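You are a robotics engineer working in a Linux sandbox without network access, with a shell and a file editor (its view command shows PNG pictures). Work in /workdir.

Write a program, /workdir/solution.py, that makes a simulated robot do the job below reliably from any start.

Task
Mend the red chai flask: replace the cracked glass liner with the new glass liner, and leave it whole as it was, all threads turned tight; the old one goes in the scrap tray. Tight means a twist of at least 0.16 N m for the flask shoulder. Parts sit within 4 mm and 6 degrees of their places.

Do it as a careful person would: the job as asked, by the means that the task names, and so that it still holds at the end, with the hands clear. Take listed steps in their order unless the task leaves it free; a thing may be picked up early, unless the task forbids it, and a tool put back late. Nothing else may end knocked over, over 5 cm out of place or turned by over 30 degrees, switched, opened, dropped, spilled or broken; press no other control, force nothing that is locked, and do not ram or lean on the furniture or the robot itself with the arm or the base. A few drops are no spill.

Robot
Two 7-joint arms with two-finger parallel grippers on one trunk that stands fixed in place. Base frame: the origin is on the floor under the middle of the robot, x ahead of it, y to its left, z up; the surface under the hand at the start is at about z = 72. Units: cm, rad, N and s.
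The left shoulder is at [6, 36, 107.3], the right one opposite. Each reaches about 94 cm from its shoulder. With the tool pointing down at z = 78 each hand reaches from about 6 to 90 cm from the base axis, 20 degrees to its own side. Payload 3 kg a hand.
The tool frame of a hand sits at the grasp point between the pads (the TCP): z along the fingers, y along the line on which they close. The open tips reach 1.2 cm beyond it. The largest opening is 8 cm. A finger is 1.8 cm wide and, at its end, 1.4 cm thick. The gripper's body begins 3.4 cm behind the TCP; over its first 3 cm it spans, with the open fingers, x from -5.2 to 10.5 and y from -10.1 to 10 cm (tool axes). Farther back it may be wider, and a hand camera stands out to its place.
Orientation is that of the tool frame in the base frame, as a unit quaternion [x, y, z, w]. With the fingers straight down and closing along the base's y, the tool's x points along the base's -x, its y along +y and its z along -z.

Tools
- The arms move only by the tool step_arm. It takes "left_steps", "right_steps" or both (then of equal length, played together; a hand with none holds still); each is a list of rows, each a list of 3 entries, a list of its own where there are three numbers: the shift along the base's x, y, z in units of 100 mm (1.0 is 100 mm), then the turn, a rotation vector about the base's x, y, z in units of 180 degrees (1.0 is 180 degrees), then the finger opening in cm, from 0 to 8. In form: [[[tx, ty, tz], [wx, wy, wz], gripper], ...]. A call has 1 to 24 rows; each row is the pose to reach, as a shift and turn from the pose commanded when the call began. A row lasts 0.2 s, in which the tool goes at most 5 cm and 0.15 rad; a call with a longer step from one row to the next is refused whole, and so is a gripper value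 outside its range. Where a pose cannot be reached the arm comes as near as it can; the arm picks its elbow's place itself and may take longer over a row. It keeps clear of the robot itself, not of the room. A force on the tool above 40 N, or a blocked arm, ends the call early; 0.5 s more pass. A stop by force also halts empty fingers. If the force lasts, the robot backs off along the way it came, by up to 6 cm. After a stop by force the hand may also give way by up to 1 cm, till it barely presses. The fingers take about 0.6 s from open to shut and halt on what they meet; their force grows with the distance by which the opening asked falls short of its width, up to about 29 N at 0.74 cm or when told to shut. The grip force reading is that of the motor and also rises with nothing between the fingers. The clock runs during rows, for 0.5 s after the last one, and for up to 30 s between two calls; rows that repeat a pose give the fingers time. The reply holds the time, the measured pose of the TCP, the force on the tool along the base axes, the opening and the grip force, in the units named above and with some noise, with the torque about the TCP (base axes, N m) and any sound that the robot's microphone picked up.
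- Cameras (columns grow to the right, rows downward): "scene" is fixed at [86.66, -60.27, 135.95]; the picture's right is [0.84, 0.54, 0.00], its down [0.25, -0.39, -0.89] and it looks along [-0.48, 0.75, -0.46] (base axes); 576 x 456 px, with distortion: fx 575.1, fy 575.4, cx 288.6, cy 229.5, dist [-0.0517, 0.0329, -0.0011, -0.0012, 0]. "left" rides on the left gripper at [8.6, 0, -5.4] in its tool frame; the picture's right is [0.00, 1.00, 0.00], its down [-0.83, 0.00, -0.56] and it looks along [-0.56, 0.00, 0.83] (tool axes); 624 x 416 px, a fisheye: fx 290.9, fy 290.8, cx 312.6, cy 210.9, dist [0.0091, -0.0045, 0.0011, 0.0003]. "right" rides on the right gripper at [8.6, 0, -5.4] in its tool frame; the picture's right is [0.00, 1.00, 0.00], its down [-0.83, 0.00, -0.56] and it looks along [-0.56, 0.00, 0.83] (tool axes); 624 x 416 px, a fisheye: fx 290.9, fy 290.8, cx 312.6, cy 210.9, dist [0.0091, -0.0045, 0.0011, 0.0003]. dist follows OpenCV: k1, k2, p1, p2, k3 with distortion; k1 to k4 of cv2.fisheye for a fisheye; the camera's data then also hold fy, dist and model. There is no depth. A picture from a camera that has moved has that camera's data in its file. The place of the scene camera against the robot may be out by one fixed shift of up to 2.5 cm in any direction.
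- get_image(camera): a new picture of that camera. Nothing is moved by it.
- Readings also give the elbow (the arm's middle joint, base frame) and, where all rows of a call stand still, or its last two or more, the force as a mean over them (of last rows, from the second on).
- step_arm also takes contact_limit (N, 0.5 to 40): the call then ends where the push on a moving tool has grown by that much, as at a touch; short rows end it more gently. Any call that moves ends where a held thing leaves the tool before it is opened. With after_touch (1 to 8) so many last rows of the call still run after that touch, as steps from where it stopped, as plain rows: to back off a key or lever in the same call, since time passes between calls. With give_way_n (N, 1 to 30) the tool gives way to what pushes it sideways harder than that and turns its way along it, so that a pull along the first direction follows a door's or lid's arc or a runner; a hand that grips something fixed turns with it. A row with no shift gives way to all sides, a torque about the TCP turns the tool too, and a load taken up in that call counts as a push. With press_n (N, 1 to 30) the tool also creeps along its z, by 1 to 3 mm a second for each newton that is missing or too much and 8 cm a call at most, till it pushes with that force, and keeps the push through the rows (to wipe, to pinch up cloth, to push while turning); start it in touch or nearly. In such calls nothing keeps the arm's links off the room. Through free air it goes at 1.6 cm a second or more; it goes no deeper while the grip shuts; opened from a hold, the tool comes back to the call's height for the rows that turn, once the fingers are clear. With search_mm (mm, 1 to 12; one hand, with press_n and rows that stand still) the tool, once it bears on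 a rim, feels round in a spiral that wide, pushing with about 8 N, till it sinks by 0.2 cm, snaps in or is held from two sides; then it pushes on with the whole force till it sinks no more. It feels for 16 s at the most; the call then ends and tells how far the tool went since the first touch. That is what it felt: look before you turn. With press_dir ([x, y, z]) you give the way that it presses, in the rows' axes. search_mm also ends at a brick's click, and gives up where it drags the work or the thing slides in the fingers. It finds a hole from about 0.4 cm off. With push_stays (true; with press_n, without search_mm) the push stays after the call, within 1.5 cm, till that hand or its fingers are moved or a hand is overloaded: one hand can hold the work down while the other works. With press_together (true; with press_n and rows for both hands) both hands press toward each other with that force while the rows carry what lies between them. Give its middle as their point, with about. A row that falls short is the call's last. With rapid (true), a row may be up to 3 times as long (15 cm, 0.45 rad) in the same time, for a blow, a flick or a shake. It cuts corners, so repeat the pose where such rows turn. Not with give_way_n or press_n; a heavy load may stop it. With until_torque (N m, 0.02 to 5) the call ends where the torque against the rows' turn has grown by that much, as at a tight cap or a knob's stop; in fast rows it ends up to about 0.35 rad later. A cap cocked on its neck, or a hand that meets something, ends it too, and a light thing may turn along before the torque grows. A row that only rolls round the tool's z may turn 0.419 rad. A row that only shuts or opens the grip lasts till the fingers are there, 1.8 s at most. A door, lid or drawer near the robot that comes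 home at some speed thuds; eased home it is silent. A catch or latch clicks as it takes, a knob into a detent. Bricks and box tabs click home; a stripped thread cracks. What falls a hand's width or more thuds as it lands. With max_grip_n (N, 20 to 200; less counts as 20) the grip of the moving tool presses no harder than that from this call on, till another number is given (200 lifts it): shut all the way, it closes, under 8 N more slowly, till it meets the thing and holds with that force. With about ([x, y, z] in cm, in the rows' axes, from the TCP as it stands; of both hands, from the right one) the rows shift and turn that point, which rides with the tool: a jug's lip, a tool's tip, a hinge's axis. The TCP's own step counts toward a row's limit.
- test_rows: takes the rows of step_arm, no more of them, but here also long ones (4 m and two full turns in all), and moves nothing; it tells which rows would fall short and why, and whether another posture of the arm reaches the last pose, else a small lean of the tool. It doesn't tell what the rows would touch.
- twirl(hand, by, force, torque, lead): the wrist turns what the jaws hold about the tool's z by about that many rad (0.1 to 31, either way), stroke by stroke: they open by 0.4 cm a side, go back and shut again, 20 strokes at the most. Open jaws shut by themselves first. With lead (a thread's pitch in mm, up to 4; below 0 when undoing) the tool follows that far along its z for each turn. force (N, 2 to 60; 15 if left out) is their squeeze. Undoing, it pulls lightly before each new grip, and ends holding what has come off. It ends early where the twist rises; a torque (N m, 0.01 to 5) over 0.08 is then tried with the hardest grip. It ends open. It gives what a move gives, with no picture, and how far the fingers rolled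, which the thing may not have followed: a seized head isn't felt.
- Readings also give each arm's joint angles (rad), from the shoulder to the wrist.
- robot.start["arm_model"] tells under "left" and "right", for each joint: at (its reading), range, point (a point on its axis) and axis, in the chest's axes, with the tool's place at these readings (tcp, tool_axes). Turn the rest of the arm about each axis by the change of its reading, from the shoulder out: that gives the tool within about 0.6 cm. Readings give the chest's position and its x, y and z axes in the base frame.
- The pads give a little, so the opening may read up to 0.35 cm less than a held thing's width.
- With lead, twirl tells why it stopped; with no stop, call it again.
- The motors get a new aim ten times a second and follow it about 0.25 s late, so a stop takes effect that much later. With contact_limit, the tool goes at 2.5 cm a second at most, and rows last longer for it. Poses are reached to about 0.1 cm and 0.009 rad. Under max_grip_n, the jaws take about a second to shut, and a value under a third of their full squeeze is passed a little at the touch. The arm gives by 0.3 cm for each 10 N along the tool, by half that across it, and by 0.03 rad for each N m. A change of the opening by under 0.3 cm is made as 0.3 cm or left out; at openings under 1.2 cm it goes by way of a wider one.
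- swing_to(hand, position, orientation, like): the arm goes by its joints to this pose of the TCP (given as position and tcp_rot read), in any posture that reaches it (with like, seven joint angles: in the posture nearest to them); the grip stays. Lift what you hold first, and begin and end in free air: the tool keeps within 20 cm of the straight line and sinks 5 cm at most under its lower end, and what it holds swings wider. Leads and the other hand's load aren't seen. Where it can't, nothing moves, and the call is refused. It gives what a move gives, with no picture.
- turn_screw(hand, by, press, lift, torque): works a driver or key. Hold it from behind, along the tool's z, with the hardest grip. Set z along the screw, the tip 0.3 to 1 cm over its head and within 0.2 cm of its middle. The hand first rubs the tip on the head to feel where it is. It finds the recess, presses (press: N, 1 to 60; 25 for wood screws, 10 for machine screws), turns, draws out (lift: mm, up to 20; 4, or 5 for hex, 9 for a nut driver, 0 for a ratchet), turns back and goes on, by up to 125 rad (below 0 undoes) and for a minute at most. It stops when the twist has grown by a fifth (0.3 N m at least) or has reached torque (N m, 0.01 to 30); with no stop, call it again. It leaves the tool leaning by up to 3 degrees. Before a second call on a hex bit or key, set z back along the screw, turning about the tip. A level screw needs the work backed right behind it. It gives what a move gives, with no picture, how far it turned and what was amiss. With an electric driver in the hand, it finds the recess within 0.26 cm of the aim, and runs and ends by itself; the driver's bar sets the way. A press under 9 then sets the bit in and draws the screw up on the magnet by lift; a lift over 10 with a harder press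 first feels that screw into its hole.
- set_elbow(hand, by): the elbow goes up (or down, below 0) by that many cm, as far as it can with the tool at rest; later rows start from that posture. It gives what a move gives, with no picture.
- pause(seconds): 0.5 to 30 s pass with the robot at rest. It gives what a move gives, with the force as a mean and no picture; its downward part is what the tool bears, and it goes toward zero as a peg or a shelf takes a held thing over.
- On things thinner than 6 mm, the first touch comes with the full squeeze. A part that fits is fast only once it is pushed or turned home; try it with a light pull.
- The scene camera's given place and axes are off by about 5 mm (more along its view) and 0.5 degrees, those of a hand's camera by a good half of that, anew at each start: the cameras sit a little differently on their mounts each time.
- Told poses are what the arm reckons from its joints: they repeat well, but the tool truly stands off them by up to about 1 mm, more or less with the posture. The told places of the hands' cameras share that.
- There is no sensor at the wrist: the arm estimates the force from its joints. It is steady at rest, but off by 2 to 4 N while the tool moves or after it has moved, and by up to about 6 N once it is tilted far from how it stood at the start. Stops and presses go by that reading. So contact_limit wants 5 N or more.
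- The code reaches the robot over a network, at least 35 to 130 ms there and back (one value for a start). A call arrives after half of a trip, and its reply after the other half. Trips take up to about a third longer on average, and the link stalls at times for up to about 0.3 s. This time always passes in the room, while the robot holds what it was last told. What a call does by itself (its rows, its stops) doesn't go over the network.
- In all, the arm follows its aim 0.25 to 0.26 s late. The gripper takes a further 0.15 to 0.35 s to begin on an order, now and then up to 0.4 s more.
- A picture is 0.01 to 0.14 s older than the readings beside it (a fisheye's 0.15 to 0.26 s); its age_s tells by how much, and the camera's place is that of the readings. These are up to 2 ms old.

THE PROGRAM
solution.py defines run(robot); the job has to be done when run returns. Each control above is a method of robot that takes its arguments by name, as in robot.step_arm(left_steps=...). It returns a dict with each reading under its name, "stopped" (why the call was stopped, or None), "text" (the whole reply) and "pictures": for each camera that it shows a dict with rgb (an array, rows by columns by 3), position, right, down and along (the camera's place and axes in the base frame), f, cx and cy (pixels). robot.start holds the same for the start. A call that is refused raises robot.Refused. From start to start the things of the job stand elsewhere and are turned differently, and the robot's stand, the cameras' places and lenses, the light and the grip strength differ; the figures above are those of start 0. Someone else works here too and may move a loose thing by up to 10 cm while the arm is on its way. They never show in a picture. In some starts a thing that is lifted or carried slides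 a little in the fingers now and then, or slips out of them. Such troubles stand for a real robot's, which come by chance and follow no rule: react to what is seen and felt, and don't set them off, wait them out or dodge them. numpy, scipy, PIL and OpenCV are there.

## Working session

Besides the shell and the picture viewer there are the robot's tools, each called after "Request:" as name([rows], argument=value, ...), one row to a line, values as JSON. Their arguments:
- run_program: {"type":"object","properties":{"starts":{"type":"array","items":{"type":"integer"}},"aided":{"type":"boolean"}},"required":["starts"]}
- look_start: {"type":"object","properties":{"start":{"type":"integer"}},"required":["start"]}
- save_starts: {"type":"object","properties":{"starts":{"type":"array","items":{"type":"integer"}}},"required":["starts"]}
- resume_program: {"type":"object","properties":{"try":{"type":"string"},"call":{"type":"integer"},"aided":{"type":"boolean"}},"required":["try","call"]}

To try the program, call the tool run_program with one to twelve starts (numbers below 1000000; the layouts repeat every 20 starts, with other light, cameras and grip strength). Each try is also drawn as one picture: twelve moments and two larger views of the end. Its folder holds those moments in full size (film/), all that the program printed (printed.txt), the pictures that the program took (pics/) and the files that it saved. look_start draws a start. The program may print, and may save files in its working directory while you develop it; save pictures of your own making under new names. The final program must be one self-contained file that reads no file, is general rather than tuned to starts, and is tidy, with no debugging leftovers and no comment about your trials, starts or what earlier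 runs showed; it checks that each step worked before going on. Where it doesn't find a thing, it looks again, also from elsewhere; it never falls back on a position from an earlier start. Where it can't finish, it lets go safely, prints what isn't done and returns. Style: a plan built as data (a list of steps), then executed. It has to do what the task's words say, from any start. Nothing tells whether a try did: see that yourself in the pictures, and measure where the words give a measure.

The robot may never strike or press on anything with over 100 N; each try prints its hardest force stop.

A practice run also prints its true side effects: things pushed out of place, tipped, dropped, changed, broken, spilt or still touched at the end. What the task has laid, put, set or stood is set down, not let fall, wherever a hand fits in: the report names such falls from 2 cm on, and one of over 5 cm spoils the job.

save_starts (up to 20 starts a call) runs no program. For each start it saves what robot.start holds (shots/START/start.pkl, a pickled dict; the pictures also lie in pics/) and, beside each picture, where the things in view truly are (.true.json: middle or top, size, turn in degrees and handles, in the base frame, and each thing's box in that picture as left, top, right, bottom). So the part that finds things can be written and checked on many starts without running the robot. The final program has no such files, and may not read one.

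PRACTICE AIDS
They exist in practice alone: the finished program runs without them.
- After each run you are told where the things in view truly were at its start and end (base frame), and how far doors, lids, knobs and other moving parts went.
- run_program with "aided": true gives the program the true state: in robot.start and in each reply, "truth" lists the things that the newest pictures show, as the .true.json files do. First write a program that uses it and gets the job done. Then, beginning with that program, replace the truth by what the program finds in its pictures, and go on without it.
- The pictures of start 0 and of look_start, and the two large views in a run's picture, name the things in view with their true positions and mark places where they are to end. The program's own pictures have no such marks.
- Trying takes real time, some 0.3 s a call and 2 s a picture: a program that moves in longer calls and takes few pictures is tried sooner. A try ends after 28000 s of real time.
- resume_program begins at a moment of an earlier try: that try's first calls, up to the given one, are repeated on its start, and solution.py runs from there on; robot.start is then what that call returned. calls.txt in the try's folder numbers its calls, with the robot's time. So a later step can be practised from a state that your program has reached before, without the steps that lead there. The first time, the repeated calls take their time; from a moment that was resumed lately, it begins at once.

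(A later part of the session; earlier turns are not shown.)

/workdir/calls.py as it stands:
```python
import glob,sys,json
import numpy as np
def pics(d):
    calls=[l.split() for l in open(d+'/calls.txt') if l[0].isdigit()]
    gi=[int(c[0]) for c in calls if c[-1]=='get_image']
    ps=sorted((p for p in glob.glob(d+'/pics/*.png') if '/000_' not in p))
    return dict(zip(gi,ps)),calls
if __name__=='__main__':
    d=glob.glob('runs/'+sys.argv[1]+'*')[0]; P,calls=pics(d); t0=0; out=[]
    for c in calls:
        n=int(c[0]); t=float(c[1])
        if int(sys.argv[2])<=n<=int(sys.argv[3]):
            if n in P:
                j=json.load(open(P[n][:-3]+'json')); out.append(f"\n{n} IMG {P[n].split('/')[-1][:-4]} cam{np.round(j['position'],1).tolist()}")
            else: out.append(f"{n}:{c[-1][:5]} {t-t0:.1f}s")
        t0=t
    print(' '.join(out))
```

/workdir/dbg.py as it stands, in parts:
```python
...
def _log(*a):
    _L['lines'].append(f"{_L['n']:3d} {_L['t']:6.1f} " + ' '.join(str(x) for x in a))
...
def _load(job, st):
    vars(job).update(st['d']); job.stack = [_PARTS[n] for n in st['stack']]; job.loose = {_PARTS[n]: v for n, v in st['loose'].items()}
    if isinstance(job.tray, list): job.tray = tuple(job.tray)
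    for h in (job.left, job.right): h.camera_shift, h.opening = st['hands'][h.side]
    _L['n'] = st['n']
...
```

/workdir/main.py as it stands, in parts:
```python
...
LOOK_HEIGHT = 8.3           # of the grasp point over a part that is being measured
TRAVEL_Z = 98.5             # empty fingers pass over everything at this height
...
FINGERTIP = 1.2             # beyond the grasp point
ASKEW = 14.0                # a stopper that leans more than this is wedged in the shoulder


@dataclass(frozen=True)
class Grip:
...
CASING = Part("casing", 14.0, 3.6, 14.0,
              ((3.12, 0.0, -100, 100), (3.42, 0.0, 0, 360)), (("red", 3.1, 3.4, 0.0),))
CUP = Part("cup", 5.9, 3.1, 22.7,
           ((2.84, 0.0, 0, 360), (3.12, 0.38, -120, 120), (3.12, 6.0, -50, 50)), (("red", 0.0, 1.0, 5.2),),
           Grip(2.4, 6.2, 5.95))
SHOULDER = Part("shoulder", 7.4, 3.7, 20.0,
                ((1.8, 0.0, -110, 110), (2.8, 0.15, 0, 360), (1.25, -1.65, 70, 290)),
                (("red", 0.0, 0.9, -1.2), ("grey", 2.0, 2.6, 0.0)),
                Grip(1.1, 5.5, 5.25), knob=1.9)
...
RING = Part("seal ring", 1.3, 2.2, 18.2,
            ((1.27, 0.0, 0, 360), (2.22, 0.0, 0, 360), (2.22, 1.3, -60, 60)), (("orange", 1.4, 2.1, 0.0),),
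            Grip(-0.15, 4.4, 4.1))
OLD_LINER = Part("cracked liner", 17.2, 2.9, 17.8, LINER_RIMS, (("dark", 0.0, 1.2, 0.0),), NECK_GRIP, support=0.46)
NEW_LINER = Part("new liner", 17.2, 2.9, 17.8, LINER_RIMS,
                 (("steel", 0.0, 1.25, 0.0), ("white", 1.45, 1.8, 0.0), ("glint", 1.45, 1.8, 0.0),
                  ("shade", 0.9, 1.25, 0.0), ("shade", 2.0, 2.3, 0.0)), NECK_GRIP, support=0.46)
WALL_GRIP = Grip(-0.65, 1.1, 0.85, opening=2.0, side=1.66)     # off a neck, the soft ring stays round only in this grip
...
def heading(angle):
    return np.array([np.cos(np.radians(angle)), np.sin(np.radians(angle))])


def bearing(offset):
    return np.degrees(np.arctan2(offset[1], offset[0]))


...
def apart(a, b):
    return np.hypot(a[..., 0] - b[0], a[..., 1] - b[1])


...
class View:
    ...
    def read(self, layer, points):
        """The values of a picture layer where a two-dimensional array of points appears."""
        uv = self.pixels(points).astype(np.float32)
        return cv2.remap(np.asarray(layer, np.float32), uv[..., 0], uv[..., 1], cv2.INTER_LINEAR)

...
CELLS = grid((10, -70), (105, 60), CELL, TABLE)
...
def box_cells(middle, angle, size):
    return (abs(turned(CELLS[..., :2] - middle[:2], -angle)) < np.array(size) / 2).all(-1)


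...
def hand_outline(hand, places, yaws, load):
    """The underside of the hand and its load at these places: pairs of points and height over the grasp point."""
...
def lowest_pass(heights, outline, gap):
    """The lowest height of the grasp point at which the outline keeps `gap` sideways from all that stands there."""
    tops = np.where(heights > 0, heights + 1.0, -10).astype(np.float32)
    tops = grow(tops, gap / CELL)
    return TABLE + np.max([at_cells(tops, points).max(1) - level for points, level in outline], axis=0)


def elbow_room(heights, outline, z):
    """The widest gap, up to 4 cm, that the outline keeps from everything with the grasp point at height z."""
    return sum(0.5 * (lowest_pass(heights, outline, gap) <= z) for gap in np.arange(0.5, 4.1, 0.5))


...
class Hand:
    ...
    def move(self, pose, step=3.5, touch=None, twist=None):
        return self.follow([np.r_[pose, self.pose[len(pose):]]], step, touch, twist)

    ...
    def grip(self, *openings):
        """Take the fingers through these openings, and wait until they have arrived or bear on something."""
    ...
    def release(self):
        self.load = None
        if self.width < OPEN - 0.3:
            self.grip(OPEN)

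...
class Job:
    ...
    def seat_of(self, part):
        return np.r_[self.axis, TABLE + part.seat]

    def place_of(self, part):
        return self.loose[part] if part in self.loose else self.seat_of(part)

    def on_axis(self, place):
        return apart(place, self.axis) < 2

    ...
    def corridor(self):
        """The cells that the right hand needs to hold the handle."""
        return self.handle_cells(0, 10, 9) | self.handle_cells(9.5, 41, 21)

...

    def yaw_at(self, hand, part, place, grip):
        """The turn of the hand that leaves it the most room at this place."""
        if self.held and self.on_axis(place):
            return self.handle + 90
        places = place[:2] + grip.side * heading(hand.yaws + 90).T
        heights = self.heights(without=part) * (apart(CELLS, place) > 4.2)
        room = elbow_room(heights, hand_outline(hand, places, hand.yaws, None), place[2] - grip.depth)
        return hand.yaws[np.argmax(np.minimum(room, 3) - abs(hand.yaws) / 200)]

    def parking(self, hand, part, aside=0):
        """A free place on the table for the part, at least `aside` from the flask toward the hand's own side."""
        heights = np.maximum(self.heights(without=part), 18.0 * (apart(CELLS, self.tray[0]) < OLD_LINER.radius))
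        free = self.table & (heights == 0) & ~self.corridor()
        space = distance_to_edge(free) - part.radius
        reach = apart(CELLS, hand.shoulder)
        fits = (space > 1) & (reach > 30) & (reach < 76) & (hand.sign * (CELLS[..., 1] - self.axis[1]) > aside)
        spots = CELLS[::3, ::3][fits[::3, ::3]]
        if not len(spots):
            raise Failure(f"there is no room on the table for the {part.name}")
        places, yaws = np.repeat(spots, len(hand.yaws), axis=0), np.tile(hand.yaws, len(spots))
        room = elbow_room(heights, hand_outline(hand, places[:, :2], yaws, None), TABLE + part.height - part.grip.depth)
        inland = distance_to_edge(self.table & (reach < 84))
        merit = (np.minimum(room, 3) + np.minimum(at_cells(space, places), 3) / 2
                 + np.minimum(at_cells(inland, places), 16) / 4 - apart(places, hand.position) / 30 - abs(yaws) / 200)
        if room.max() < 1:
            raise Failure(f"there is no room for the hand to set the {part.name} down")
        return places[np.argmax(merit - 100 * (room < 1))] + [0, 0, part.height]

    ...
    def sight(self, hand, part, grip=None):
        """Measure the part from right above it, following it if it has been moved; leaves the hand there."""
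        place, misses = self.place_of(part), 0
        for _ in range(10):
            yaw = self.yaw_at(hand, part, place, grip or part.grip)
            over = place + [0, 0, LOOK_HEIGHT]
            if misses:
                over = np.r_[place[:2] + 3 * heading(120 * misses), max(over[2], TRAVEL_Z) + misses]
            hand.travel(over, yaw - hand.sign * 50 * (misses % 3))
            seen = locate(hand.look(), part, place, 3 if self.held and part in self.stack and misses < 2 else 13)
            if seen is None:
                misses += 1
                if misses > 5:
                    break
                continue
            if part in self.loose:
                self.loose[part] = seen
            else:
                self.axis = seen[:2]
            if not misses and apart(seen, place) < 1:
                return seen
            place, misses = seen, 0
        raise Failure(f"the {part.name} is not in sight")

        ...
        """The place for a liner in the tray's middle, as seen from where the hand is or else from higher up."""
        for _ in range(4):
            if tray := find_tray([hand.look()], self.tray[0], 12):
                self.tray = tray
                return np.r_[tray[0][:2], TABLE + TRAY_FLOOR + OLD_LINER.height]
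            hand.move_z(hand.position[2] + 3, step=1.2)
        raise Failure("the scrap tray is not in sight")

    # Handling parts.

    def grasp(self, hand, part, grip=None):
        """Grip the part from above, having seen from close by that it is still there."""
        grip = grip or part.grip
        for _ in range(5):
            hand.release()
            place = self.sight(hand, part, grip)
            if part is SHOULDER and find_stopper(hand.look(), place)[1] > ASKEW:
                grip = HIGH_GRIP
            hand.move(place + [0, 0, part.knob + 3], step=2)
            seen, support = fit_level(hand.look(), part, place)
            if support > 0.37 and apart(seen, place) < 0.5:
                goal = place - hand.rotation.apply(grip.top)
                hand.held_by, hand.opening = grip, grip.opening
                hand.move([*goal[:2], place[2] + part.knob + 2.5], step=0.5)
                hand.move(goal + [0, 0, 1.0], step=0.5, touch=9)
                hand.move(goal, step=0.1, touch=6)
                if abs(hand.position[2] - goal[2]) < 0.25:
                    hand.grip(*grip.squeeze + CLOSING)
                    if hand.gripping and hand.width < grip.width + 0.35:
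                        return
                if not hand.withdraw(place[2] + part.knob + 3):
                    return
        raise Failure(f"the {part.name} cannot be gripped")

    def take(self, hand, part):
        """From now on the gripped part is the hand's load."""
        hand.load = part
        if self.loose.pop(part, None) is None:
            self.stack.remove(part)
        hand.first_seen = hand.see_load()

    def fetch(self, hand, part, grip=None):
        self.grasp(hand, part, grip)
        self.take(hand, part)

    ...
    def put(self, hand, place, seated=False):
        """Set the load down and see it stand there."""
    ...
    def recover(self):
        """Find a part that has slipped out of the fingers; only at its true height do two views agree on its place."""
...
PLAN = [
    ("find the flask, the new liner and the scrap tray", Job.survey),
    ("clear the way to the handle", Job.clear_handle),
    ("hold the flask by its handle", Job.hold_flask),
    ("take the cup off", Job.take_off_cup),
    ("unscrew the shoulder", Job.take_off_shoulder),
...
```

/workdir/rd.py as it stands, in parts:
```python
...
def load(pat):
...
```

```bash
cd /workdir; sed -n 780,1110p main.py
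```

```text
            if hand.position[2] < goal[2] + 0.35:
                return
            hand.move_z(hand.position[2] + 1.0, step=0.3)
        raise Failure(f"the {hand.load.name} does not go down to its place")

    def put(self, hand, place, seated=False):
        """Set the load down and see it stand there."""
        part, grip = hand.load, hand.held_by
        yaw = self.yaw_at(hand, part, place, grip)
        self.carry(hand, place, yaw)
        for _ in range(4):
            self.lower(hand, place, yaw)
            if grip is RING.grip:
                hand.move_z(hand.position[2] + 0.15)        # or the opening fingertips would drag the cup
            let_go_at = hand.position + hand.rotation.apply(grip.top)
            if hand.withdraw(place[2] + part.knob + 2.5):
                break
        else:
            raise Failure(f"the {part.name} clings to the fingers")
        hand.release()
        if seated:
            self.stack.append(part)
        else:
            self.loose[part] = place
        error = (self.sight(hand, part) - let_go_at)[:2] @ heading(yaw + 90)
        if abs(error) < 0.3 and grip is not WALL_GRIP and abs(hand.pose[3] - yaw) < 5:
            hand.camera_shift[0] -= 0.4 * error

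    def recover(self):
        """Find a part that has slipped out of the fingers; only at its true height do two views agree on its place."""
        hand = self.loaded_hand()
        part, near = hand.load, hand.position[:2]
        hand.release()
        hand.move_z(max(hand.position[2], SEARCH_Z))
        heights = part.seat + THREAD_LENGTH * (part is SHOULDER), part.height, part.height + CUP.height
        for spot in [near] + [near + 12 * heading(angle) for angle in range(0, 360, 90)]:
            with suppress(Failure):
                views = []
                for yaw in (0, -90 * hand.sign):
                    hand.travel([*spot, SEARCH_Z], yaw)
                    views.append(hand.look())
                pairs = [[locate(view, part, np.r_[spot, TABLE + height], 15) for view in views] for height in heights]
                pairs = [(apart(a, b), (a + b) / 2) for a, b in pairs if a is not None and b is not None]
                miss, place = min(pairs, key=lambda pair: pair[0], default=(np.inf, None))
                if miss > 0.6 or any(np.linalg.norm(place - other) < 1.2 for other in self.loose.values()):
                    continue
                if part is CUP and all(mouth_up(view, place) for view in views):
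                    continue
                if self.on_axis(place) and part is not SHOULDER:
                    self.stack.append(part)
                else:
                    self.loose[part] = place
                return
        raise Failure(f"the {part.name} has fallen and does not stand upright anywhere near")

    def count_unscrewed(self):
        self.stack.remove(SHOULDER)
        self.loose[SHOULDER] = self.seat_of(SHOULDER) + [0, 0, THREAD_LENGTH]

    def turn_free(self, hand):
        """The last stroke of unscrewing. Past its thread the shoulder may bind, and a twirl would swing the flask."""
        (x, y, z), closing = hand.position, hand.held_by.squeeze + CLOSING
        hand.release()
        hand.move([x, y, z, -75])
        hand.grip(*closing)
        if not hand.move([x, y, z + 0.15, 45], twist=0.3):
            hand.grip(*closing)                             # a fresh grip takes the strain off

    def straighten_stopper(self, hand):
        """If a jolt has wedged the stopper, take its knob from both sides of the lean and turn it upright."""
        grip = STOPPER.grip
        for _ in range(5):
            seat = self.sight(hand, SHOULDER) + [0, 0, SHOULDER.knob]
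            top, lean, toward = find_stopper(hand.look(), self.place_of(SHOULDER))
            if lean < ASKEW:
                return
            yaw = (toward + 135) % 180 - 135
            tilt = lean / 2 * heading(toward) @ heading(yaw)
            hand.travel(top + [0, 0, LOOK_HEIGHT], yaw)
            hand.opening = grip.opening
            hand.move([*top + [0, 0, 2.5], yaw, 90 - tilt], step=1.0)
            if hand.move(top, step=0.2, touch=8):
                hand.grip(*grip.squeeze + CLOSING)
                hand.follow([[*place + [0, 0, lift], yaw, pitch] for place, lift, pitch in
                             ((top, 0.6, 90 - tilt), (seat, 0.7, 90 + tilt), (seat, 0.2, 90 + tilt))], step=0.12)
            hand.release()
            hand.move_z(seat[2] + 4, step=0.5)
        raise Failure("the stopper does not sit straight in the shoulder")

    # The steps.

    def clear_handle(self):
        """Stand the new liner aside if the right hand needs its place."""
        hand = self.right
        place = self.sight(hand, NEW_LINER)
        if (self.corridor() & (apart(CELLS, place) < NEW_LINER.radius + 1.5)).any():
            spot = self.parking(hand, NEW_LINER, aside=15)
            self.fetch(hand, NEW_LINER)
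            self.put(hand, spot)

    def hold_flask(self):
        """The right hand takes the handle from the side while the left camera watches from above."""
        hand, top = self.right, self.stack[-1]

        def pose(reach, z, pitch=HOLD_PITCH):
            return [*(self.axis + reach * heading(self.handle)), z, self.handle, pitch]

        for _ in range(3):
            self.left.rest()
            self.sight(hand, top)
            axis = self.axis
            hand.move_z(103)
            hand.opening = 4.0
            hand.follow([pose(13, 102, 60), pose(13, 99)])
            hand.move(pose(11.5, TABLE + HANDLE_HEIGHT), step=1.0, touch=12)
            self.sight(self.left, top)
            unmoved = apart(self.axis, axis) < 0.7
            if unmoved and hand.move(pose(HANDLE_REACH, TABLE + HANDLE_HEIGHT), step=0.5, touch=10):
                hand.grip(0)
                if abs(hand.width - HANDLE_WIDTH) < 0.3:
                    self.held = True
                    self.sight(self.left, top)
                    return
            self.let_go()
        raise Failure("the handle cannot be gripped")

    def let_go(self):
        """The right hand leaves the handle the way it came."""
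        hand = self.right
        self.left.rest()
        if self.held:                                       # the flask may have swivelled about its handle
            self.handle = bearing(hand.position[:2] - self.axis)
        hand.grip(4.0)
        self.held = False
        yaw = hand.pose[3]
        back = hand.position[:2] + 5 * heading(yaw)
        hand.move(back, step=1.5)
        hand.follow([[*back, 99, yaw, HOLD_PITCH], [*back, 102, yaw, 60], [*back, 103, 0, 90]])

    def take_off_cup(self):
        """The cup is a snap fit, so it takes the full grip to pull it off."""
        hand = self.left
        self.fetch(hand, CUP)
        if self.on_axis(hand.position):
            hand.grip(0)
            clear = hand.position[2] + 1.5
            if not any(hand.move_z(clear, step=0.2) for _ in range(3)):
                raise Failure("the cup does not come off")
            hand.grip(CUP.grip.squeeze)
        self.put(hand, self.parking(hand, CUP))

    def take_off_shoulder(self):
        """Unscrew the shoulder until it lifts freely; its stopper comes along."""
        hand, caught = self.left, SHOULDER in self.stack
        if caught:
            self.grasp(hand, SHOULDER)
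            hand.twirl(by=0.8 - THREAD_TURN, force=25, lead=-THREAD_PITCH_MM)
            self.count_unscrewed()
        for _ in range(8):
            self.grasp(hand, SHOULDER)
            if caught:
                self.turn_free(hand)
            caught = not (hand.gripping and hand.move_z(hand.position[2] + 1.2, step=0.15, touch=10))
            if not caught:
                self.take(hand, SHOULDER)
                self.put(hand, self.parking(hand, SHOULDER))
                return
        raise Failure("the shoulder does not come off")

    def take_off_ring(self):
        """The ring waits on top of the cup, where the hand can get at it again."""
        hand = self.left
        self.sight(hand, CUP)
        self.fetch(hand, RING, WALL_GRIP if RING in self.loose else RING.grip)
        self.put(hand, self.place_of(CUP) + [0, 0, RING.height])

    def scrap_old_liner(self):
        """Done only when the cracked liner is seen standing in the tray."""
        hand = self.left
        for _ in range(4):
            hand.travel([*self.tray[0][:2], TRAVEL_Z], 0)
            place = self.sight_tray(hand)
            if apart(self.sight(hand, OLD_LINER), place) < 2:
                return
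            self.fetch(hand, OLD_LINER)
            self.carry(hand, place, self.yaw_at(hand, OLD_LINER, place, NECK_GRIP))
            self.put(hand, self.sight_tray(hand))
        raise Failure("the cracked liner is not in the scrap tray")

    def insert_new_liner(self):
        """The casing stands free meanwhile, so it is seen once more just before the liner goes in."""
        hand = self.right
        if NEW_LINER in self.stack:
            return
        self.sight(hand, CASING)
        self.fetch(hand, NEW_LINER)
        self.carry(hand, self.axis + [0, -11], 0)
        hand.move_z(TABLE + CASING.seat + NEW_LINER.height + 1.7, step=1.0)
        seen = locate(hand.look(), CASING, self.seat_of(CASING), 12)
        if seen is not None and apart(seen, self.axis) > 0.5:
            self.axis = seen[:2]
        self.put(hand, self.seat_of(NEW_LINER), seated=True)

    def put_on_ring(self):
        """Done only when the ring is seen lying flat round the liner's neck."""
        hand = self.left
        for _ in range(4):
            self.sight(hand, CASING if RING in self.stack else NEW_LINER)
            neck = self.seat_of(RING)
            if RING not in self.stack:
                self.fetch(hand, RING, WALL_GRIP)
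                self.put(hand, neck, seated=True)
            pose, support = fit(hand.look(), RING, self.seat_of(RING), np.diag([0.25, 0.25, 0.15, 0.15, 0.15]))
            if support > 0.5 and np.hypot(*pose[3:]) < 0.1 and apart(pose, neck) < 0.6:
                return
            self.take_off_ring()
        raise Failure("the seal ring does not sit flat on the neck")

    def screw_on_shoulder(self):
        """Done only when the twist has risen and the shoulder is seen to have gone down its thread."""
        hand = self.left
        for _ in range(3):
            if not self.on_axis(self.place_of(SHOULDER)):
                self.sight(hand, CASING)
                self.fetch(hand, SHOULDER)
                self.put(hand, self.seat_of(SHOULDER) + [0, 0, THREAD_LENGTH])
            self.straighten_stopper(hand)
            before = fit_height(hand.look(), SHOULDER, self.loose[SHOULDER])[0]
            self.grasp(hand, SHOULDER)
            del self.loose[SHOULDER]
            self.stack.append(SHOULDER)
            stops = [hand.twirl(by=by, force=20, lead=THREAD_PITCH_MM, torque=TIGHT_TORQUE) for by in (20, 8)]
            hand.release()
            place = self.sight(hand, SHOULDER)
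            sunk = before[2] - fit_height(hand.look(), SHOULDER, place)[0][2]
            if "torque" in stops[-1] and sunk > THREAD_LENGTH / 2:
                self.straighten_stopper(hand)
                return
            self.count_unscrewed()
            self.take_off_shoulder()
        raise Failure("the shoulder does not screw down tight")

    def push_on_cup(self):
        """Stand the cup on the shoulder and press it with the fingertips until it is heard to snap."""
        hand = self.left
        if CUP not in self.stack:
            self.fetch(hand, CUP)
            self.put(hand, self.seat_of(CUP), seated=True)
        top = self.sight(hand, CUP) + [0, 0, FINGERTIP]
        hand.opening = 1.5
        hand.move(top + [0, 0, 1.2], step=1.0)
        hand.heard = ""
        for force in (8, 18, 27, 36):
            hand.move([*top[:2], max(top[2] - 1.6, hand.position[2] - 2.2)], step=0.1, touch=force)
            if "snap" in hand.heard:
                break
        else:
            raise Failure("the cup does not snap on")
        hand.opening = OPEN
        self.sight(hand, CUP)

    def finish(self):
        """See that all still stands as it was left, and take the hands away."""
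        self.right.rest()
        self.scrap_old_liner()
        self.sight(self.left, CUP)
        self.left.rest()

    # Working through the plan.

    def attempt(self, step):
        """Do a step; begin it afresh when a part has slipped or would not go to its place."""
        for _ in range(6):
            try:
                if hand := self.loaded_hand():
                    self.put(hand, self.parking(hand, hand.load))
                return step(self)
            except Failure as trouble:
                if not self.loaded_hand():
                    raise
                print(f"Trying again, as {trouble}.")
                if isinstance(trouble, Dropped):
                    self.recover()
        raise Failure("every try has failed")

    def give_up(self, troubles):
        """Set down whatever is held and take the hands away, as far as that can be done."""
        for hand in (self.left, self.right):
            with suppress(*troubles):
                if hand.load:
                    self.put(hand, self.parking(hand, hand.load))
            with suppress(*troubles):
                if hand.load:
                    hand.move_z(TABLE + FINGERTIP, step=0.3, touch=8)
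            with suppress(*troubles):
                if hand.pose[4] < 45:
                    self.let_go()
                hand.release()
                hand.rest()


PLAN = [
    ("find the flask, the new liner and the scrap tray", Job.survey),
    ("clear the way to the handle", Job.clear_handle),
    ("hold the flask by its handle", Job.hold_flask),
    ("take the cup off", Job.take_off_cup),
    ("unscrew the shoulder", Job.take_off_shoulder),
    ("take the seal ring off", Job.take_off_ring),
    ("put the cracked liner in the scrap tray", Job.scrap_old_liner),
    ("let go of the handle", Job.let_go),
    ("put the new liner in", Job.insert_new_liner),
    ("hold the flask again", Job.hold_flask),
    ("put the seal ring back", Job.put_on_ring),
    ("screw the shoulder on tight", Job.screw_on_shoulder),
    ("push the cup on", Job.push_on_cup),
    ("let go of the flask", Job.let_go),
    ("check the work and take the hands away", Job.finish),
]


def run(robot):
    job = Job(robot)
    for index, (_, step) in enumerate(PLAN):
        try:
            job.attempt(step)
        except (Failure, robot.Refused) as trouble:
            job.give_up((Failure, robot.Refused))
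            print(f"Stopped, as {trouble}. Not done: " + "; ".join(name for name, _ in PLAN[index:]) + ".")
            return
    print("The flask is mended.")
```

```bash
cd /workdir; ls runs | tail -20; ls runs/065_start136; cat runs/065_start136/printed.txt | tail; python calls.py 065_start136 244 275; cat mk.sh; cat x.py | head -60
```

```text
062_start132
062_start133
062_start134
063_start131
063_start132
064_start131
064_start64
064_start76
065_start135
065_start136
065_start137
065_start138
065_start139
065_start140
065_start141
065_start142
065_start143
065_start144
065_start145
065_start146
calls.txt
film
film.png
pics
printed.txt
solution.py
Trying again, as the new liner slipped out of the fingers.
Trying again, as the seal ring slipped out of the fingers.
Stopped, as the left hand cannot get to [45.9  8.7 81.6]. Not done: put the seal ring back; screw the shoulder on tight; push the cup on; let go of the flask; check the work and take the hands away.
244:step_ 2.2s 245:step_ 1.1s 246:step_ 2.8s 247:step_ 2.4s 
248 IMG 286_left cam[72.2, 24.4, 85.3] 249:step_ 5.6s 250:step_ 2.0s 251:step_ 1.6s 252:step_ 1.3s 
253 IMG 292_left cam[36.1, 5.2, 107.5] 254:step_ 3.4s 
255 IMG 294_left cam[45.0, 13.5, 107.4] 256:step_ 5.1s 257:step_ 1.0s 
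258 IMG 297_left cam[35.9, 3.3, 103.6] 259:step_ 1.1s 260:step_ 1.1s 261:step_ 1.4s 262:step_ 1.3s 263:step_ 2.6s 264:step_ 1.3s 265:step_ 1.6s 266:step_ 5.4s 267:step_ 1.3s 268:step_ 1.4s 269:step_ 2.3s
#!/bin/bash
cat main.py dbg.py "$@" > solution.py && python3 -c "import ast;ast.parse(open('solution.py').read())"
PLAN[:] = PLAN[:1] + [('end', lambda job: None)]
```

```bash
cd /workdir; for d in $(ls -d runs/0[3-6]*); do if grep -q "Trying again" $d/printed.txt 2>/dev/null; then echo "$d: $(grep -h 'Trying again' $d/printed.txt | sed 's/.*Trying again, as the //; s/ slipped out of the fingers./ SLIP;/' | tr '\n' ' ' | cut -c1-110) => $(grep -h -E 'mended|Stopped' $d/printed.txt | cut -c1-70)"; fi; done; cat dbg.py | head -80
```

```text
runs/040_start72: cup SLIP;  => The flask is mended.
runs/040_start77: cup SLIP;  => The flask is mended.
runs/040_start80: new liner SLIP;  => The flask is mended.
runs/042_start65: shoulder does not go down to its place. cup does not go down to its place.  => The flask is mended.
runs/043_start84: cup SLIP; shoulder SLIP;  => Stopped, as the shoulder cannot be gripped. Not done: screw the should
runs/047_start91: shoulder is no longer in the fingers.  => Stopped, as the shoulder has fallen and does not stand upright anywher
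runs/047_start96: cup SLIP;  => The flask is mended.
runs/050_start68: shoulder does not go down to its place. shoulder does not go down to its place. shoulder does not go down to i => Stopped, as every try has failed. Not done: unscrew the shoulder; take
runs/053_start103: shoulder SLIP;  => Stopped, as the shoulder has fallen and does not stand upright anywher
runs/053_start105: cup SLIP; cup SLIP;  => The flask is mended.
runs/053_start98: cracked liner SLIP;  => The flask is mended.
runs/057_start116: new liner SLIP;  => The flask is mended.
runs/057_start118: cup SLIP;  => Stopped, as the cup has fallen and does not stand upright anywhere nea
runs/062_start127: shoulder does not go down to its place.  => The flask is mended.
runs/062_start128: cup SLIP; cup SLIP;  => Stopped, as the cup has fallen and does not stand upright anywhere nea
runs/062_start129: new liner SLIP; cracked liner SLIP;  => The flask is mended.
runs/062_start130: cup SLIP;  => The flask is mended.
runs/065_start136: new liner SLIP; seal ring SLIP;  => Stopped, as the left hand cannot get to [45.9  8.7 81.6]. Not done: pu
runs/065_start137: cracked liner SLIP;  => The flask is mended.
runs/065_start141: shoulder SLIP; shoulder SLIP;  => The flask is mended.
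runs/065_start143: cup SLIP; cup SLIP;  => The flask is mended.
runs/065_start144: new liner SLIP;  => The flask is mended.


# ================= debug wrapper (not part of the final program)
import pickle as _pk, sys as _sys, traceback as _tb
_NAMES = {"casing": "flask casing", "cup": "red flask cup", "shoulder": "flask shoulder", "seal ring": "seal ring",
          "cracked liner": "cracked glass liner", "new liner": "new glass liner"}
_L = dict(lines=[], pics=[], n=0, t=0, truth={})
def _log(*a):
    _L['lines'].append(f"{_L['n']:3d} {_L['t']:6.1f} " + ' '.join(str(x) for x in a))
def _f(v, k=2):
    return 'None' if v is None else '[' + ' '.join(f'{x:.{k}f}' for x in np.ravel(v)) + ']'
def _true_top(part, truth):
    for t in truth or []:
        if t['name'] == _NAMES[part.name]:
            c = np.array(t['centre'], float); c[2] = t['foot_top_z'][1]
            if part.name == 'casing': c[:2] -= 2.0 * heading(t['yaw'])
            return c
def _stack():
    f = _sys._getframe(2); out = []
    while f:
        if isinstance(f.f_locals.get('self'), Job) and not f.f_code.co_name.startswith('<'): out.append(f.f_code.co_name)
        f = f.f_back
    return '/'.join(out[::-1])
class _Spy:
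    def __init__(s, r): s.r = r; s.start = r.start; s.Refused = r.Refused; s.last = dict(r.start)
    def __getattr__(s, name):
        def call(**kw):
            rep = getattr(s.r, name)(**kw); _L['n'] += 1; s.last.update(rep); _L['t'] = s.last['time_s']
            if name == 'get_image':
                h = kw['camera']; pic = rep['pictures'][h]; truth = rep.get('truth') or []
                _L['pics'].append(dict(n=_L['n'], hand=h, tag=_stack(), truth=truth, pic={k: v for k, v in pic.items() if k != 'rgb'},
                                       pos=s.last.get(h + '_position'), rot=s.last.get(h + '_tcp_rot'), width=s.last.get(h + '_gripper_width')))
                _L['now'] = truth
                for t in truth:
                    o = _L['truth'].get(t['name'])
                    if o and 'centre' in t and (np.linalg.norm(np.array(o['centre']) - t['centre']) > 0.25 or abs(o.get('tilt', 0) - t.get('tilt', 0)) > 1):
                        _log('      T', t['name'], o['centre'], '->', t['centre'], 'yaw', t.get('yaw'), 'tilt', t.get('tilt'))
                        _L['truth'][t['name']] = t
                    if not o: _L['truth'][t['name']] = t
            else:
                h = kw.get('hand') or ('left' if 'left_steps' in kw else 'right')
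                extra = {k: v for k, v in kw.items() if not k.endswith('_steps') and k != 'hand'}
                said = [l for l in rep['text'].split('\n') if not l.startswith(('left', 'right', 'chest', 'time', 'stopped', 'stops so far'))]
                _log(_stack(), h[0], '' if name == 'step_arm' else name, _f(rep[h + '_position']), 'w', rep[h + '_gripper_width'], rep[h + '_grip_force'],
                     'F', _f(rep[h + '_ft_force'], 0), extra or '', ('STOP ' + rep['stopped'][:90]) if rep['stopped'] else '', said or '')
            return rep
        return call
_locate = locate
def locate(view, part, near, reach):
    p = _locate(view, part, near, reach); t = _true_top(part, _L.get('now'))
    e = _L['pics'][-1]; e['part'] = part.name; e['near'] = near; e['reach'] = reach; e['found'] = p
    _log('   locate', part.name, _f(p), 'err', _f(None if p is None or t is None else p - t),
         'sup %.2f' % (0 if p is None else rim_support(view, part, np.r_[p, 0, 0][None])[0]))
    return p
_look = Hand.look
def _look2(self):
    v = _look(self); _L['pics'][-1].update(shift=self.camera_shift.copy(), load=self.load and self.load.name)
    return v
_call = Hand.call
def _call2(self, control, **kw):
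    try:
        return _call(self, control, **kw)
    finally:
        if self.load and _SPY_LOAD:
            _L['extra'] = _L.get('extra', 0) + 1
            _look2(self); _L['pics'][-1]['spy'] = True
            t = _true_top(self.load, _L.get('now')); tt = [x for x in _L.get('now') or [] if x['name'] == _NAMES[self.load.name]]
            if t is not None:
                off = t - self.position - self.rotation.apply(self.held_by.top)
                if np.linalg.norm(off) > 0.3 or tt[0]['tilt'] > 1: _log('   INHAND', self.load.name, _f(off), 'tilt', tt[0]['tilt'])
Hand.call = _call2
_SPY_LOAD = False
_pose_for = Hand.pose_for
def _pose_for2(self, place, yaw):
    g = _pose_for(self, place, yaw); t = _true_top(self.load, _L.get('now')); tt = [x for x in _L.get('now') or [] if x['name'] == _NAMES[self.load.name]]
    est = attitude(*g[3:]).inv().apply(place - g[:3]) - self.held_by.top
    off = None if t is None else self.rotation.inv().apply(t - self.position) - self.held_by.top
    if est.any() and np.linalg.norm(est) > 0.01 or g[4] != 90 or off is not None and (np.linalg.norm(off) > 0.3 or tt[0]['tilt'] > 1):
        _log('   INHAND', self.load.name, 'est', _f(est), 'pitch %.1f' % g[4], 'true', _f(off), 'tilt', tt and tt[0]['tilt'])
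    return g
```

```bash
cd /workdir; ls shots | head -30 | tr '\n' ' '; ls shots/0 shots/0/pics 2>/dev/null; python3 - <<'E'
import json,glob,numpy as np
for s in range(20):
    things={}
    for f in glob.glob(f'shots/{s}/**/*.true.json',recursive=True):
        d=json.load(open(f)); d=d if isinstance(d,list) else d.get('things',d)
        for t in d: things[t['name']]=t
    if not things: continue
    c=things['flask casing']; a=c['yaw']; h=np.array([np.cos(np.radians(a)),np.sin(np.radians(a))]); ax=np.array(c['centre'][:2])-2*h
    out=[]
    for n,t in things.items():
        if 'centre' not in t or n.startswith(('flask','red flask','seal','cracked')): continue
        o=np.array(t['centre'][:2])-ax; u,v=o@h,o@[-h[1],h[0]]
        if n.startswith(('new','scrap')) or (u>-5 and u<50 and abs(v)<22): out.append(f"{n[:12]}({u:.0f},{v:.0f})")
    print(s,np.round(ax),round(a),' '.join(out))
E
```

```text
0 1 10 11 12 13 14 15 16 17 18 19 2 3 4 5 6 7 8 9 shots/0:
pics
start.pkl

shots/0/pics:
000_left.json
000_left.png
000_left.true.json
000_right.json
000_right.png
000_right.true.json
000_scene.json
000_scene.png
000_scene.true.json
0 [60.  3.] -90 new glass li(16,-11) scrap tray(-14,5)Traceback (most recent call last):
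  File "<stdin>", line 8, in <module>
KeyError: 'flask casing'
```

```bash
cd /workdir; python3 - <<'E'
import json,glob,numpy as np
d=json.load(open('shots/1/pics/000_scene.true.json')); print(type(d), [ (t['name'],t.get('centre')) for t in (d if isinstance(d,list) else d['things'])])
d=json.load(open('shots/0/pics/000_scene.true.json')); print([t for t in d if 'casing' in t['name'] or 'tray' in t['name']])
E
ls runs/040_start72 runs/065_start135
```

```text
<class 'dict'> [('new glass liner', [54.7, -10.5, 80.6]), ('flask shoulder', [49.5, 3.0, 88.3]), ('red flask cup', [49.5, 3.0, 91.8]), ('scrap', None), ('kitchen scale tare button', [63.9, -26.0, 73.9])]
runs/040_start72:
calls.txt
film
film.png
log.txt
pics
pics.pkl
printed.txt
solution.py
states.pkl

runs/065_start135:
calls.txt
film
film.png
pics
printed.txt
solution.pyTraceback (most recent call last):
  File "<stdin>", line 3, in <module>
TypeError: string indices must be integers, not 'str'
```

```bash
cd /workdir; python3 - <<'E'
import json,glob,numpy as np,pickle,os
seen={}
for d in sorted(glob.glob('runs/*/pics.pkl')):
    s=int(d.split('start')[1].split('/')[0])%20
    if s in seen: continue
    try: P=pickle.load(open(d,'rb'))
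    except Exception as e: continue
    things={}
    for p in P[:14]:
        for t in p.get('truth') or []: things.setdefault(t['name'],t)
    if 'flask casing' in things and 'scrap tray' in things: seen[s]=things
for s in sorted(seen):
    things=seen[s]
    c=things['flask casing']; a=c['yaw']; h=np.array([np.cos(np.radians(a)),np.sin(np.radians(a))]); ax=np.array(c['centre'][:2])-2*h
    out=[]
    for n,t in things.items():
        if t.get('centre') is None or n.startswith(('flask','red flask','seal','cracked')): continue
        o=np.array(t['centre'][:2])-ax; u,v=o@h,o@[-h[1],h[0]]
        if n.startswith(('new','scrap')) or (u>-5 and u<50 and abs(v)<25): out.append(f"{n[:14]}({u:.0f},{v:.0f},top{t['foot_top_z'][1]-72:.0f})")
    print(s,np.round(ax),round(a),' '.join(out))
E
```

```text
Traceback (most recent call last):
  File "<stdin>", line 19, in <module>
KeyError: 'foot_top_z'
```

```bash
cd /workdir; cat > lay.py <<'E'
import json,glob,numpy as np,pickle,os
seen={}
for d in sorted(glob.glob('runs/*/pics.pkl')):
    s=int(d.split('start')[1].split('/')[0])%20
    if s in seen: continue
    try: P=pickle.load(open(d,'rb'))
    except Exception as e: continue
    things={}
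    for p in P[:14]:
        for t in p.get('truth') or []: things.setdefault(t['name'],t)
    if 'flask casing' in things and 'scrap tray' in things: seen[s]=things
for s in sorted(seen):
    things=seen[s]
    c=things['flask casing']; a=c['yaw']; h=np.array([np.cos(np.radians(a)),np.sin(np.radians(a))]); ax=np.array(c['centre'][:2])-2*h
    out=[]
    for n,t in things.items():
        if t.get('centre') is None or n.startswith(('flask','red flask','seal','cracked')): continue
        o=np.array(t['centre'][:2])-ax; u,v=o@h,o@[-h[1],h[0]]
        if n.startswith(('new','scrap tray')) or (u>-5 and u<50 and abs(v)<25): out.append(f"{n[:14]}({u:.0f},{v:.0f},z{t['centre'][2]-72:.0f})")
    print(s,np.round(ax),round(a),' '.join(out))
E
python3 lay.py
```

```text
0 [60.  3.] -90 new glass line(16,-11,z9) kitchen scale (29,14,z2) scrap tray(-14,5,z2) kitchen scale(24,23,z1) groundnut bowl(43,18,z3)
1 [50.  3.] -90 new glass line(14,5,z9) scrap tray(-18,-6,z2) kitchen scale (29,14,z2) groundnut bowl(43,18,z3) kitchen scale(24,23,z1)
2 [60. 13.] -90 new glass line(7,-11,z9) kitchen scale (29,14,z2) kitchen scale(24,23,z1) scrap tray(-17,0,z2) groundnut bowl(43,18,z3)
3 [60.  8.] -90 new glass line(16,2,z9) scrap tray(-11,-4,z2) kitchen scale (29,14,z2) groundnut bowl(43,18,z3) kitchen scale(24,23,z1)
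4 [50.  3.] -90 new glass line(26,1,z9) scrap tray(-19,7,z2) kitchen scale (29,14,z2) groundnut bowl(43,18,z3) kitchen scale(24,23,z1)
5 [44.  3.] -90 new glass line(15,-9,z9) scrap tray(-13,-6,z2) kitchen scale (29,14,z2) groundnut bowl(43,18,z3) kitchen scale(24,23,z1)
6 [44.  3.] -90 new glass line(17,-1,z9) scrap tray(-15,-5,z2) kitchen scale (29,14,z2) groundnut bowl(43,18,z3) kitchen scale(24,23,z1)
7 [60.  3.] -90 new glass line(25,0,z9) scrap tray(-15,6,z2) kitchen scale (29,14,z2) kitchen scale(24,23,z1) groundnut bowl(43,18,z3)
8 [54.  8.] -90 new glass line(17,-7,z9) kitchen scale (29,14,z2) scrap tray(-16,-5,z2) kitchen scale(24,23,z1) groundnut bowl(43,18,z3)
9 [60.  3.] -90 new glass line(14,-1,z9) kitchen scale (29,14,z2) scrap tray(-17,-6,z2) kitchen scale(24,23,z1) groundnut bowl(43,18,z3)
10 [44.  3.] -90 new glass line(19,-8,z9) kitchen scale (29,14,z2) groundnut bowl(43,18,z3) scrap tray(-14,-3,z2) kitchen scale(24,23,z1)
11 [50.  3.] -90 new glass line(25,-8,z9) kitchen scale (29,14,z2) scrap tray(-13,-2,z2) groundnut bowl(43,18,z3) kitchen scale(24,23,z1)
12 [54.  8.] -90 new glass line(19,-11,z9) scrap tray(-16,-0,z2) kitchen scale (29,14,z2) kitchen scale(24,23,z1) groundnut bowl(43,18,z3)
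13 [50.  3.] -90 new glass line(10,-10,z9) scrap tray(-15,-5,z2) kitchen scale (29,14,z2) kitchen scale(24,23,z1) groundnut bowl(43,18,z3)
14 [54.  3.] -90 new glass line(23,5,z9) scrap tray(-16,2,z2) kitchen scale (29,14,z2) groundnut bowl(43,18,z3) kitchen scale(24,23,z1)
15 [54. 13.] -90 new glass line(4,-12,z9) kitchen scale (29,14,z2) kitchen scale(24,23,z1) scrap tray(-15,-5,z2) groundnut bowl(43,18,z3)
16 [44.  3.] -90 new glass line(25,-1,z9) scrap tray(-16,2,z2) kitchen scale (29,14,z2) groundnut bowl(43,18,z3) kitchen scale(24,23,z1)
17 [44. 13.] -90 new glass line(21,-8,z9) scrap tray(-19,5,z2) kitchen scale (29,14,z2) groundnut bowl(43,18,z3) kitchen scale(24,23,z1)
18 [54.  3.] -90 new glass line(15,-0,z9) kitchen scale (29,14,z2) kitchen scale(24,23,z1) groundnut bowl(43,18,z3) scrap tray(-16,1,z2)
19 [44.  8.] -90 new glass line(18,-3,z9) scrap tray(-17,-5,z2) kitchen scale (29,14,z2) kitchen scale(24,23,z1) groundnut bowl(43,18,z3)
```

```bash
cd /workdir; python3 - <<'E'
s=open('main.py').read()
def rep(a,b):
    global s
    assert s.count(a)==1,(s.count(a),a)
    s=s.replace(a,b)
rep('''ASKEW = 14.0                # a stopper that leans more than this is wedged in the shoulder
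''','''ASKEW = 14.0                # a stopper that leans more than this is wedged in the shoulder
NEAR = 15.0                 # within this distance, a tall thing may keep the hand from a low one
SLIDE = 4.5                 # how far the flask is slid away from such a part
''')
rep('''        self.held = False

    # What stands where.''','''        self.held = False
        self.slid = np.zeros(2)                                     # how far the flask has been slid from its place

    # What stands where.''')
rep('''    def yaw_at(self, hand, part, place, grip):
        """The turn of the hand that leaves it the most room at this place."""
        if self.held and self.on_axis(place):
            return self.handle + 90
        places = place[:2] + grip.side * heading(hand.yaws + 90).T
        heights = self.heights(without=part) * (apart(CELLS, place) > 4.2)
        room = elbow_room(heights, hand_outline(hand, places, hand.yaws, None), place[2] - grip.depth)
        return hand.yaws[np.argmax(np.minimum(room, 3) - abs(hand.yaws) / 200)]
''','''    def heights_round(self, part, place):
        return self.heights(without=part) * (apart(CELLS, place) > 4.2)

    def room_at(self, hand, part, place, grip):
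        """The room that the hand has at each of its turns when it grips the part at this place."""
        outline = hand_outline(hand, place[:2] + grip.side * heading(hand.yaws + 90).T, hand.yaws, None)
        return elbow_room(self.heights_round(part, place), outline, place[2] - grip.depth)

    def yaw_at(self, hand, part, place, grip):
        """The turn of the hand that leaves it the most room at this place."""
        if self.held and self.on_axis(place):
            return self.handle + 90
        return hand.yaws[np.argmax(np.minimum(self.room_at(hand, part, place, grip), 3) - abs(hand.yaws) / 200)]
''')
rep('''        spots = CELLS[::3, ::3][fits[::3, ::3]]
''','''        if part in (OLD_LINER, NEW_LINER):
            for place in (self.axis, *self.loose.values()):
                fits &= (apart(CELLS, place) > NEAR) | (place is self.loose.get(part))
        spots = CELLS[::3, ::3][fits[::3, ::3]]
''')
rep('''            over = place + [0, 0, LOOK_HEIGHT]
            if misses:
                over = np.r_[place[:2] + 3 * heading(120 * misses), max(over[2], TRAVEL_Z) + misses]
''','''            outline = hand_outline(hand, place[None, :2], np.array([yaw]), None)
            z = max(place[2] + LOOK_HEIGHT, *lowest_pass(self.heights_round(part, place), outline, 0.5))
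            over = np.r_[place[:2] + 3 * heading(120 * misses), max(z, TRAVEL_Z) + misses] if misses else [*place[:2], z]
''')
rep('''    # Handling parts.

''','''    # Handling parts.

    def slide_flask(self, shift):
        """The right hand slides the flask over the table, unless something stands in their way."""
        hand, goal, start = self.right, self.axis + shift, self.right.position
        needed = (apart(CELLS, goal) < 4.2) | box_cells(goal + 13 * heading(self.handle), self.handle, (8, 21))
        if not self.heights_round(None, self.axis)[needed & ~self.corridor()].any():
            hand.move(start + np.r_[shift, 0], step=0.3, touch=12)
            moved = (hand.position - start)[:2]
            self.axis, self.slid = self.axis + moved, self.slid + moved

    def make_room(self, hand, part, grip):
        """If the part has fallen so near the flask or the cracked liner that the hand cannot get at it, move those."""
        place = self.place_of(part)

        def cramped_by(thing):
            return 2 < apart(thing, place) < NEAR and not self.room_at(hand, part, place, grip).any()

        if self.held and np.linalg.norm(self.slid) < 1 and cramped_by(self.axis):
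            self.slide_flask(SLIDE * heading(bearing(self.axis - place[:2])))
            self.sight(hand, self.stack[-1])
        if OLD_LINER in self.loose and not self.on_axis(place) and cramped_by(self.loose[OLD_LINER]):
            spot = self.parking(hand, OLD_LINER)
            self.fetch(hand, OLD_LINER)
            self.put(hand, spot)

''')
rep('''            hand.release()
            place = self.sight(hand, part, grip)
''','''            hand.release()
            self.make_room(hand, part, grip)
            place = self.sight(hand, part, grip)
''')
rep('''            hand.move(place + [0, 0, part.knob + 3], step=2)
''','''            if not hand.move(place + [0, 0, part.knob + 3], step=0.5, touch=9):
                continue
''')
rep('''place[2] + part.knob + 2.5], step=0.5)
''','''place[2] + part.knob + 2.5], step=0.5, touch=9)
''')
rep('''        if self.held:                                       # the flask may have swivelled about its handle
''','''        if np.linalg.norm(self.slid) > 1:
            self.slide_flask(-self.slid)
        if self.held:                                       # the flask may have swivelled about its handle
''')
rep('''        """The right hand leaves the handle the way it came."""''','''        """The right hand leaves the flask at its place, and the handle the way it came."""''')
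rep('''            neck = self.seat_of(RING)
            if RING not in self.stack:
                self.fetch(hand, RING, WALL_GRIP)
                self.put(hand, neck, seated=True)
''','''            neck = self.axis
            if RING not in self.stack:
                self.fetch(hand, RING, WALL_GRIP)
                neck = self.axis
                self.put(hand, self.seat_of(RING), seated=True)
''')
open('main.py','w').write(s)
E
awk 'length>120' main.py; sed -n 80,140p dbg.py
```

```text
            over = np.r_[place[:2] + 3 * heading(120 * misses), max(z, TRAVEL_Z) + misses] if misses else [*place[:2], z]
    return g
Hand.pose_for = _pose_for2
Hand.look = _look2
_RESUME = None
_STATES = []
_PARTS = {p.name: p for p in (CASING, CUP, SHOULDER, RING, OLD_LINER, NEW_LINER)}
def _save(job, name):
    d = {k: v for k, v in vars(job).items() if k not in ('left', 'right', 'stack', 'loose')}
    _STATES.append(dict(step=name, n=_L['n'], d=d, stack=[p.name for p in job.stack], loose={p.name: v for p, v in job.loose.items()},
                        hands={h.side: (h.camera_shift.copy(), h.opening) for h in (job.left, job.right)}))
def _load(job, st):
    vars(job).update(st['d']); job.stack = [_PARTS[n] for n in st['stack']]; job.loose = {_PARTS[n]: v for n, v in st['loose'].items()}
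    if isinstance(job.tray, list): job.tray = tuple(job.tray)
    for h in (job.left, job.right): h.camera_shift, h.opening = st['hands'][h.side]
    _L['n'] = st['n']
def _wrap(name, step):
    def f(job, *a):
        if _L.get('state'): _load(job, _L.pop('state'))
        _save(job, name); _log('=====', name); step(job, *a)
    return f
_run = run
def run(robot):
    import time; t0 = time.time()
    if _RESUME:
        st = [x for x in _pk.load(open(_RESUME[0] + '/states.pkl', 'rb')) if x['n'] == _RESUME[1]][-1]
        _L['state'] = st
        if len(_RESUME) == 2: PLAN[:] = PLAN[[p[0] for p in PLAN].index(st['step']):]
    PLAN[:] = [(p[0], _wrap(p[0], p[1]), *p[2:]) for p in PLAN]
    try:
        _run(_Spy(robot))
    except Exception:
        _tb.print_exc(file=_sys.stdout)
    finally:
        _log('real time', round(time.time() - t0), 'cpu', round(time.process_time()))
        open('log.txt', 'w').write('\n'.join(_L['lines']) + '\n')
        _pk.dump(_L['pics'], open('pics.pkl', 'wb')); _pk.dump(_STATES, open('states.pkl', 'wb'))
```

```bash
cd /workdir; python3 - <<'E'
s=open('main.py').read()
def rep(a,b):
    global s
    assert s.count(a)==1,(s.count(a),a)
    s=s.replace(a,b)
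rep('''            for place in (self.axis, *self.loose.values()):
                fits &= (apart(CELLS, place) > NEAR) | (place is self.loose.get(part))
''','''            for other in {*self.stack, *self.loose} - {part}:
                fits &= apart(CELLS, self.place_of(other)) > NEAR
''')
rep('''            z = max(place[2] + LOOK_HEIGHT, *lowest_pass(self.heights_round(part, place), outline, 0.5))
            over = np.r_[place[:2] + 3 * heading(120 * misses), max(z, TRAVEL_Z) + misses] if misses else [*place[:2], z]
''','''            clear = lowest_pass(self.heights_round(part, place), outline, 0.5)[0]
            over = np.r_[place[:2], max(place[2] + LOOK_HEIGHT, clear)]
            if misses:
                over = np.r_[place[:2] + 3 * heading(120 * misses), max(over[2], TRAVEL_Z) + misses]
''')
rep('''            neck = self.axis
            if RING not in self.stack:
                self.fetch(hand, RING, WALL_GRIP)
                neck = self.axis
                self.put(hand, self.seat_of(RING), seated=True)
''','''            if RING not in self.stack:
                self.fetch(hand, RING, WALL_GRIP)
            neck = self.seat_of(RING)
            if hand.load:
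                self.put(hand, neck, seated=True)
''')
rep('''        if np.linalg.norm(self.slid) > 1:
            self.slide_flask(-self.slid)
''','''        if self.held and np.linalg.norm(self.slid) > 1:
            self.slide_flask(-self.slid)
''')
rep("if OLD_LINER in self.loose and not self.on_axis(place) and cramped_by","if OLD_LINER in self.loose and cramped_by")
open('main.py','w').write(s)
E
awk 'length>120' main.py; cat x.py; ./mk.sh x.py
```

```text
PLAN[:] = PLAN[:1] + [('end', lambda job: None)]
```

Request:
run_program(starts=[136], aided=true)

```text
start 136: the program ran to its end; ended at 63 s after 25 calls; force stops 0; side effects: none; picture: runs/066_start136/film.png
truly, at the start (base frame, cm): new glass liner middle [44.0, -21.8, 80.6], turned -77.0 degrees; flask shoulder middle [44.5, 3.0, 88.3], turned -90.0 degrees; red flask cup middle [44.5, 3.0, 91.8], turned -90.0 degrees; scrap top [46.6, 18.8, 72.4], turned -95.0 degrees
truly, at the end (base frame, cm): new glass liner middle [44.0, -21.8, 80.6], turned -77.0 degrees; flask shoulder middle [44.5, 3.0, 88.3], turned -90.0 degrees; red flask cup middle [44.5, 3.0, 91.8], turned -90.0 degrees; scrap top [46.6, 18.8, 72.4], turned -95.0 degrees; groundnut bowl middle [62.5, -40.0, 75.4], turned 180.0 degrees; kitchen scale tare button middle [58.9, -26.0, 73.9], slid to -0.0 (shut 0.0, open 0.2); scrap tray middle [46.6, 18.8, 73.7], turned -95.0 degrees; milk jug middle [61.5, -56.5, 77.0], turned -80.0 degrees; kitchen scale middle [67.5, -20.5, 72.9], turned -90.0 degrees
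truly, parts that move: kitchen scale tare button slides from 0 (shut) to 2 (open) mm: -0 at the start, -0 to -0 on the way, -0 at the end
The flask is mended.
```

```bash
cd /workdir; python3 -c "
import pickle
for s in pickle.load(open('runs/066_start136/states.pkl','rb')): print(s['step'],s['n'],s['d']['axis'],s['d']['handle'],s['d']['tray'],s['hands'])"
cat > x.py <<'E'
def _begin(job):
    st = [x for x in _pk.load(open('/workdir/runs/066_start136/states.pkl', 'rb'))][-1]
    _load(job, st)
    job.held = True
    job.stack = [CASING, NEW_LINER]
    job.loose = {CUP: np.array([73, 16, 77.9]), SHOULDER: np.array([32, 10, 79.4]), OLD_LINER: np.array([46.6, 18.8, 89.6])}
    job.right.opening = 0
    job.left.load, job.left.held_by = RING, WALL_GRIP
    job.recover()
    _log('recovered', job.loose[RING])
    job.sight(job.left, CUP); job.sight(job.left, SHOULDER)
PLAN[:] = [('begin', _begin)] + PLAN[10:]
E
./mk.sh x.py; sed -n 245,252p runs/065_start136/calls.txt | cut -c1-200
```

```text
find the flask, the new liner and the scrap tray 0 None None None {'left': (array([0., 0., 0.]), 8.0), 'right': (array([0., 0., 0.]), 8.0)}
end 25 [44.49652156  3.08084233] -90.0 (array([46.7, 18.6, 75.5]), -3) {'left': (array([ 0.49558754, -0.21724554,  0.13627138]), 8.0), 'right': (array([-0.03021861,  0.0278683 , -0.38788505]), 8.0)}
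245 510.5 s step_arm
246 513.3 s step_arm
247 515.7 s step_arm
248 515.8 s get_image
249 521.4 s step_arm
250 523.4 s step_arm
251 525.0 s step_arm
252 526.3 s step_arm
```

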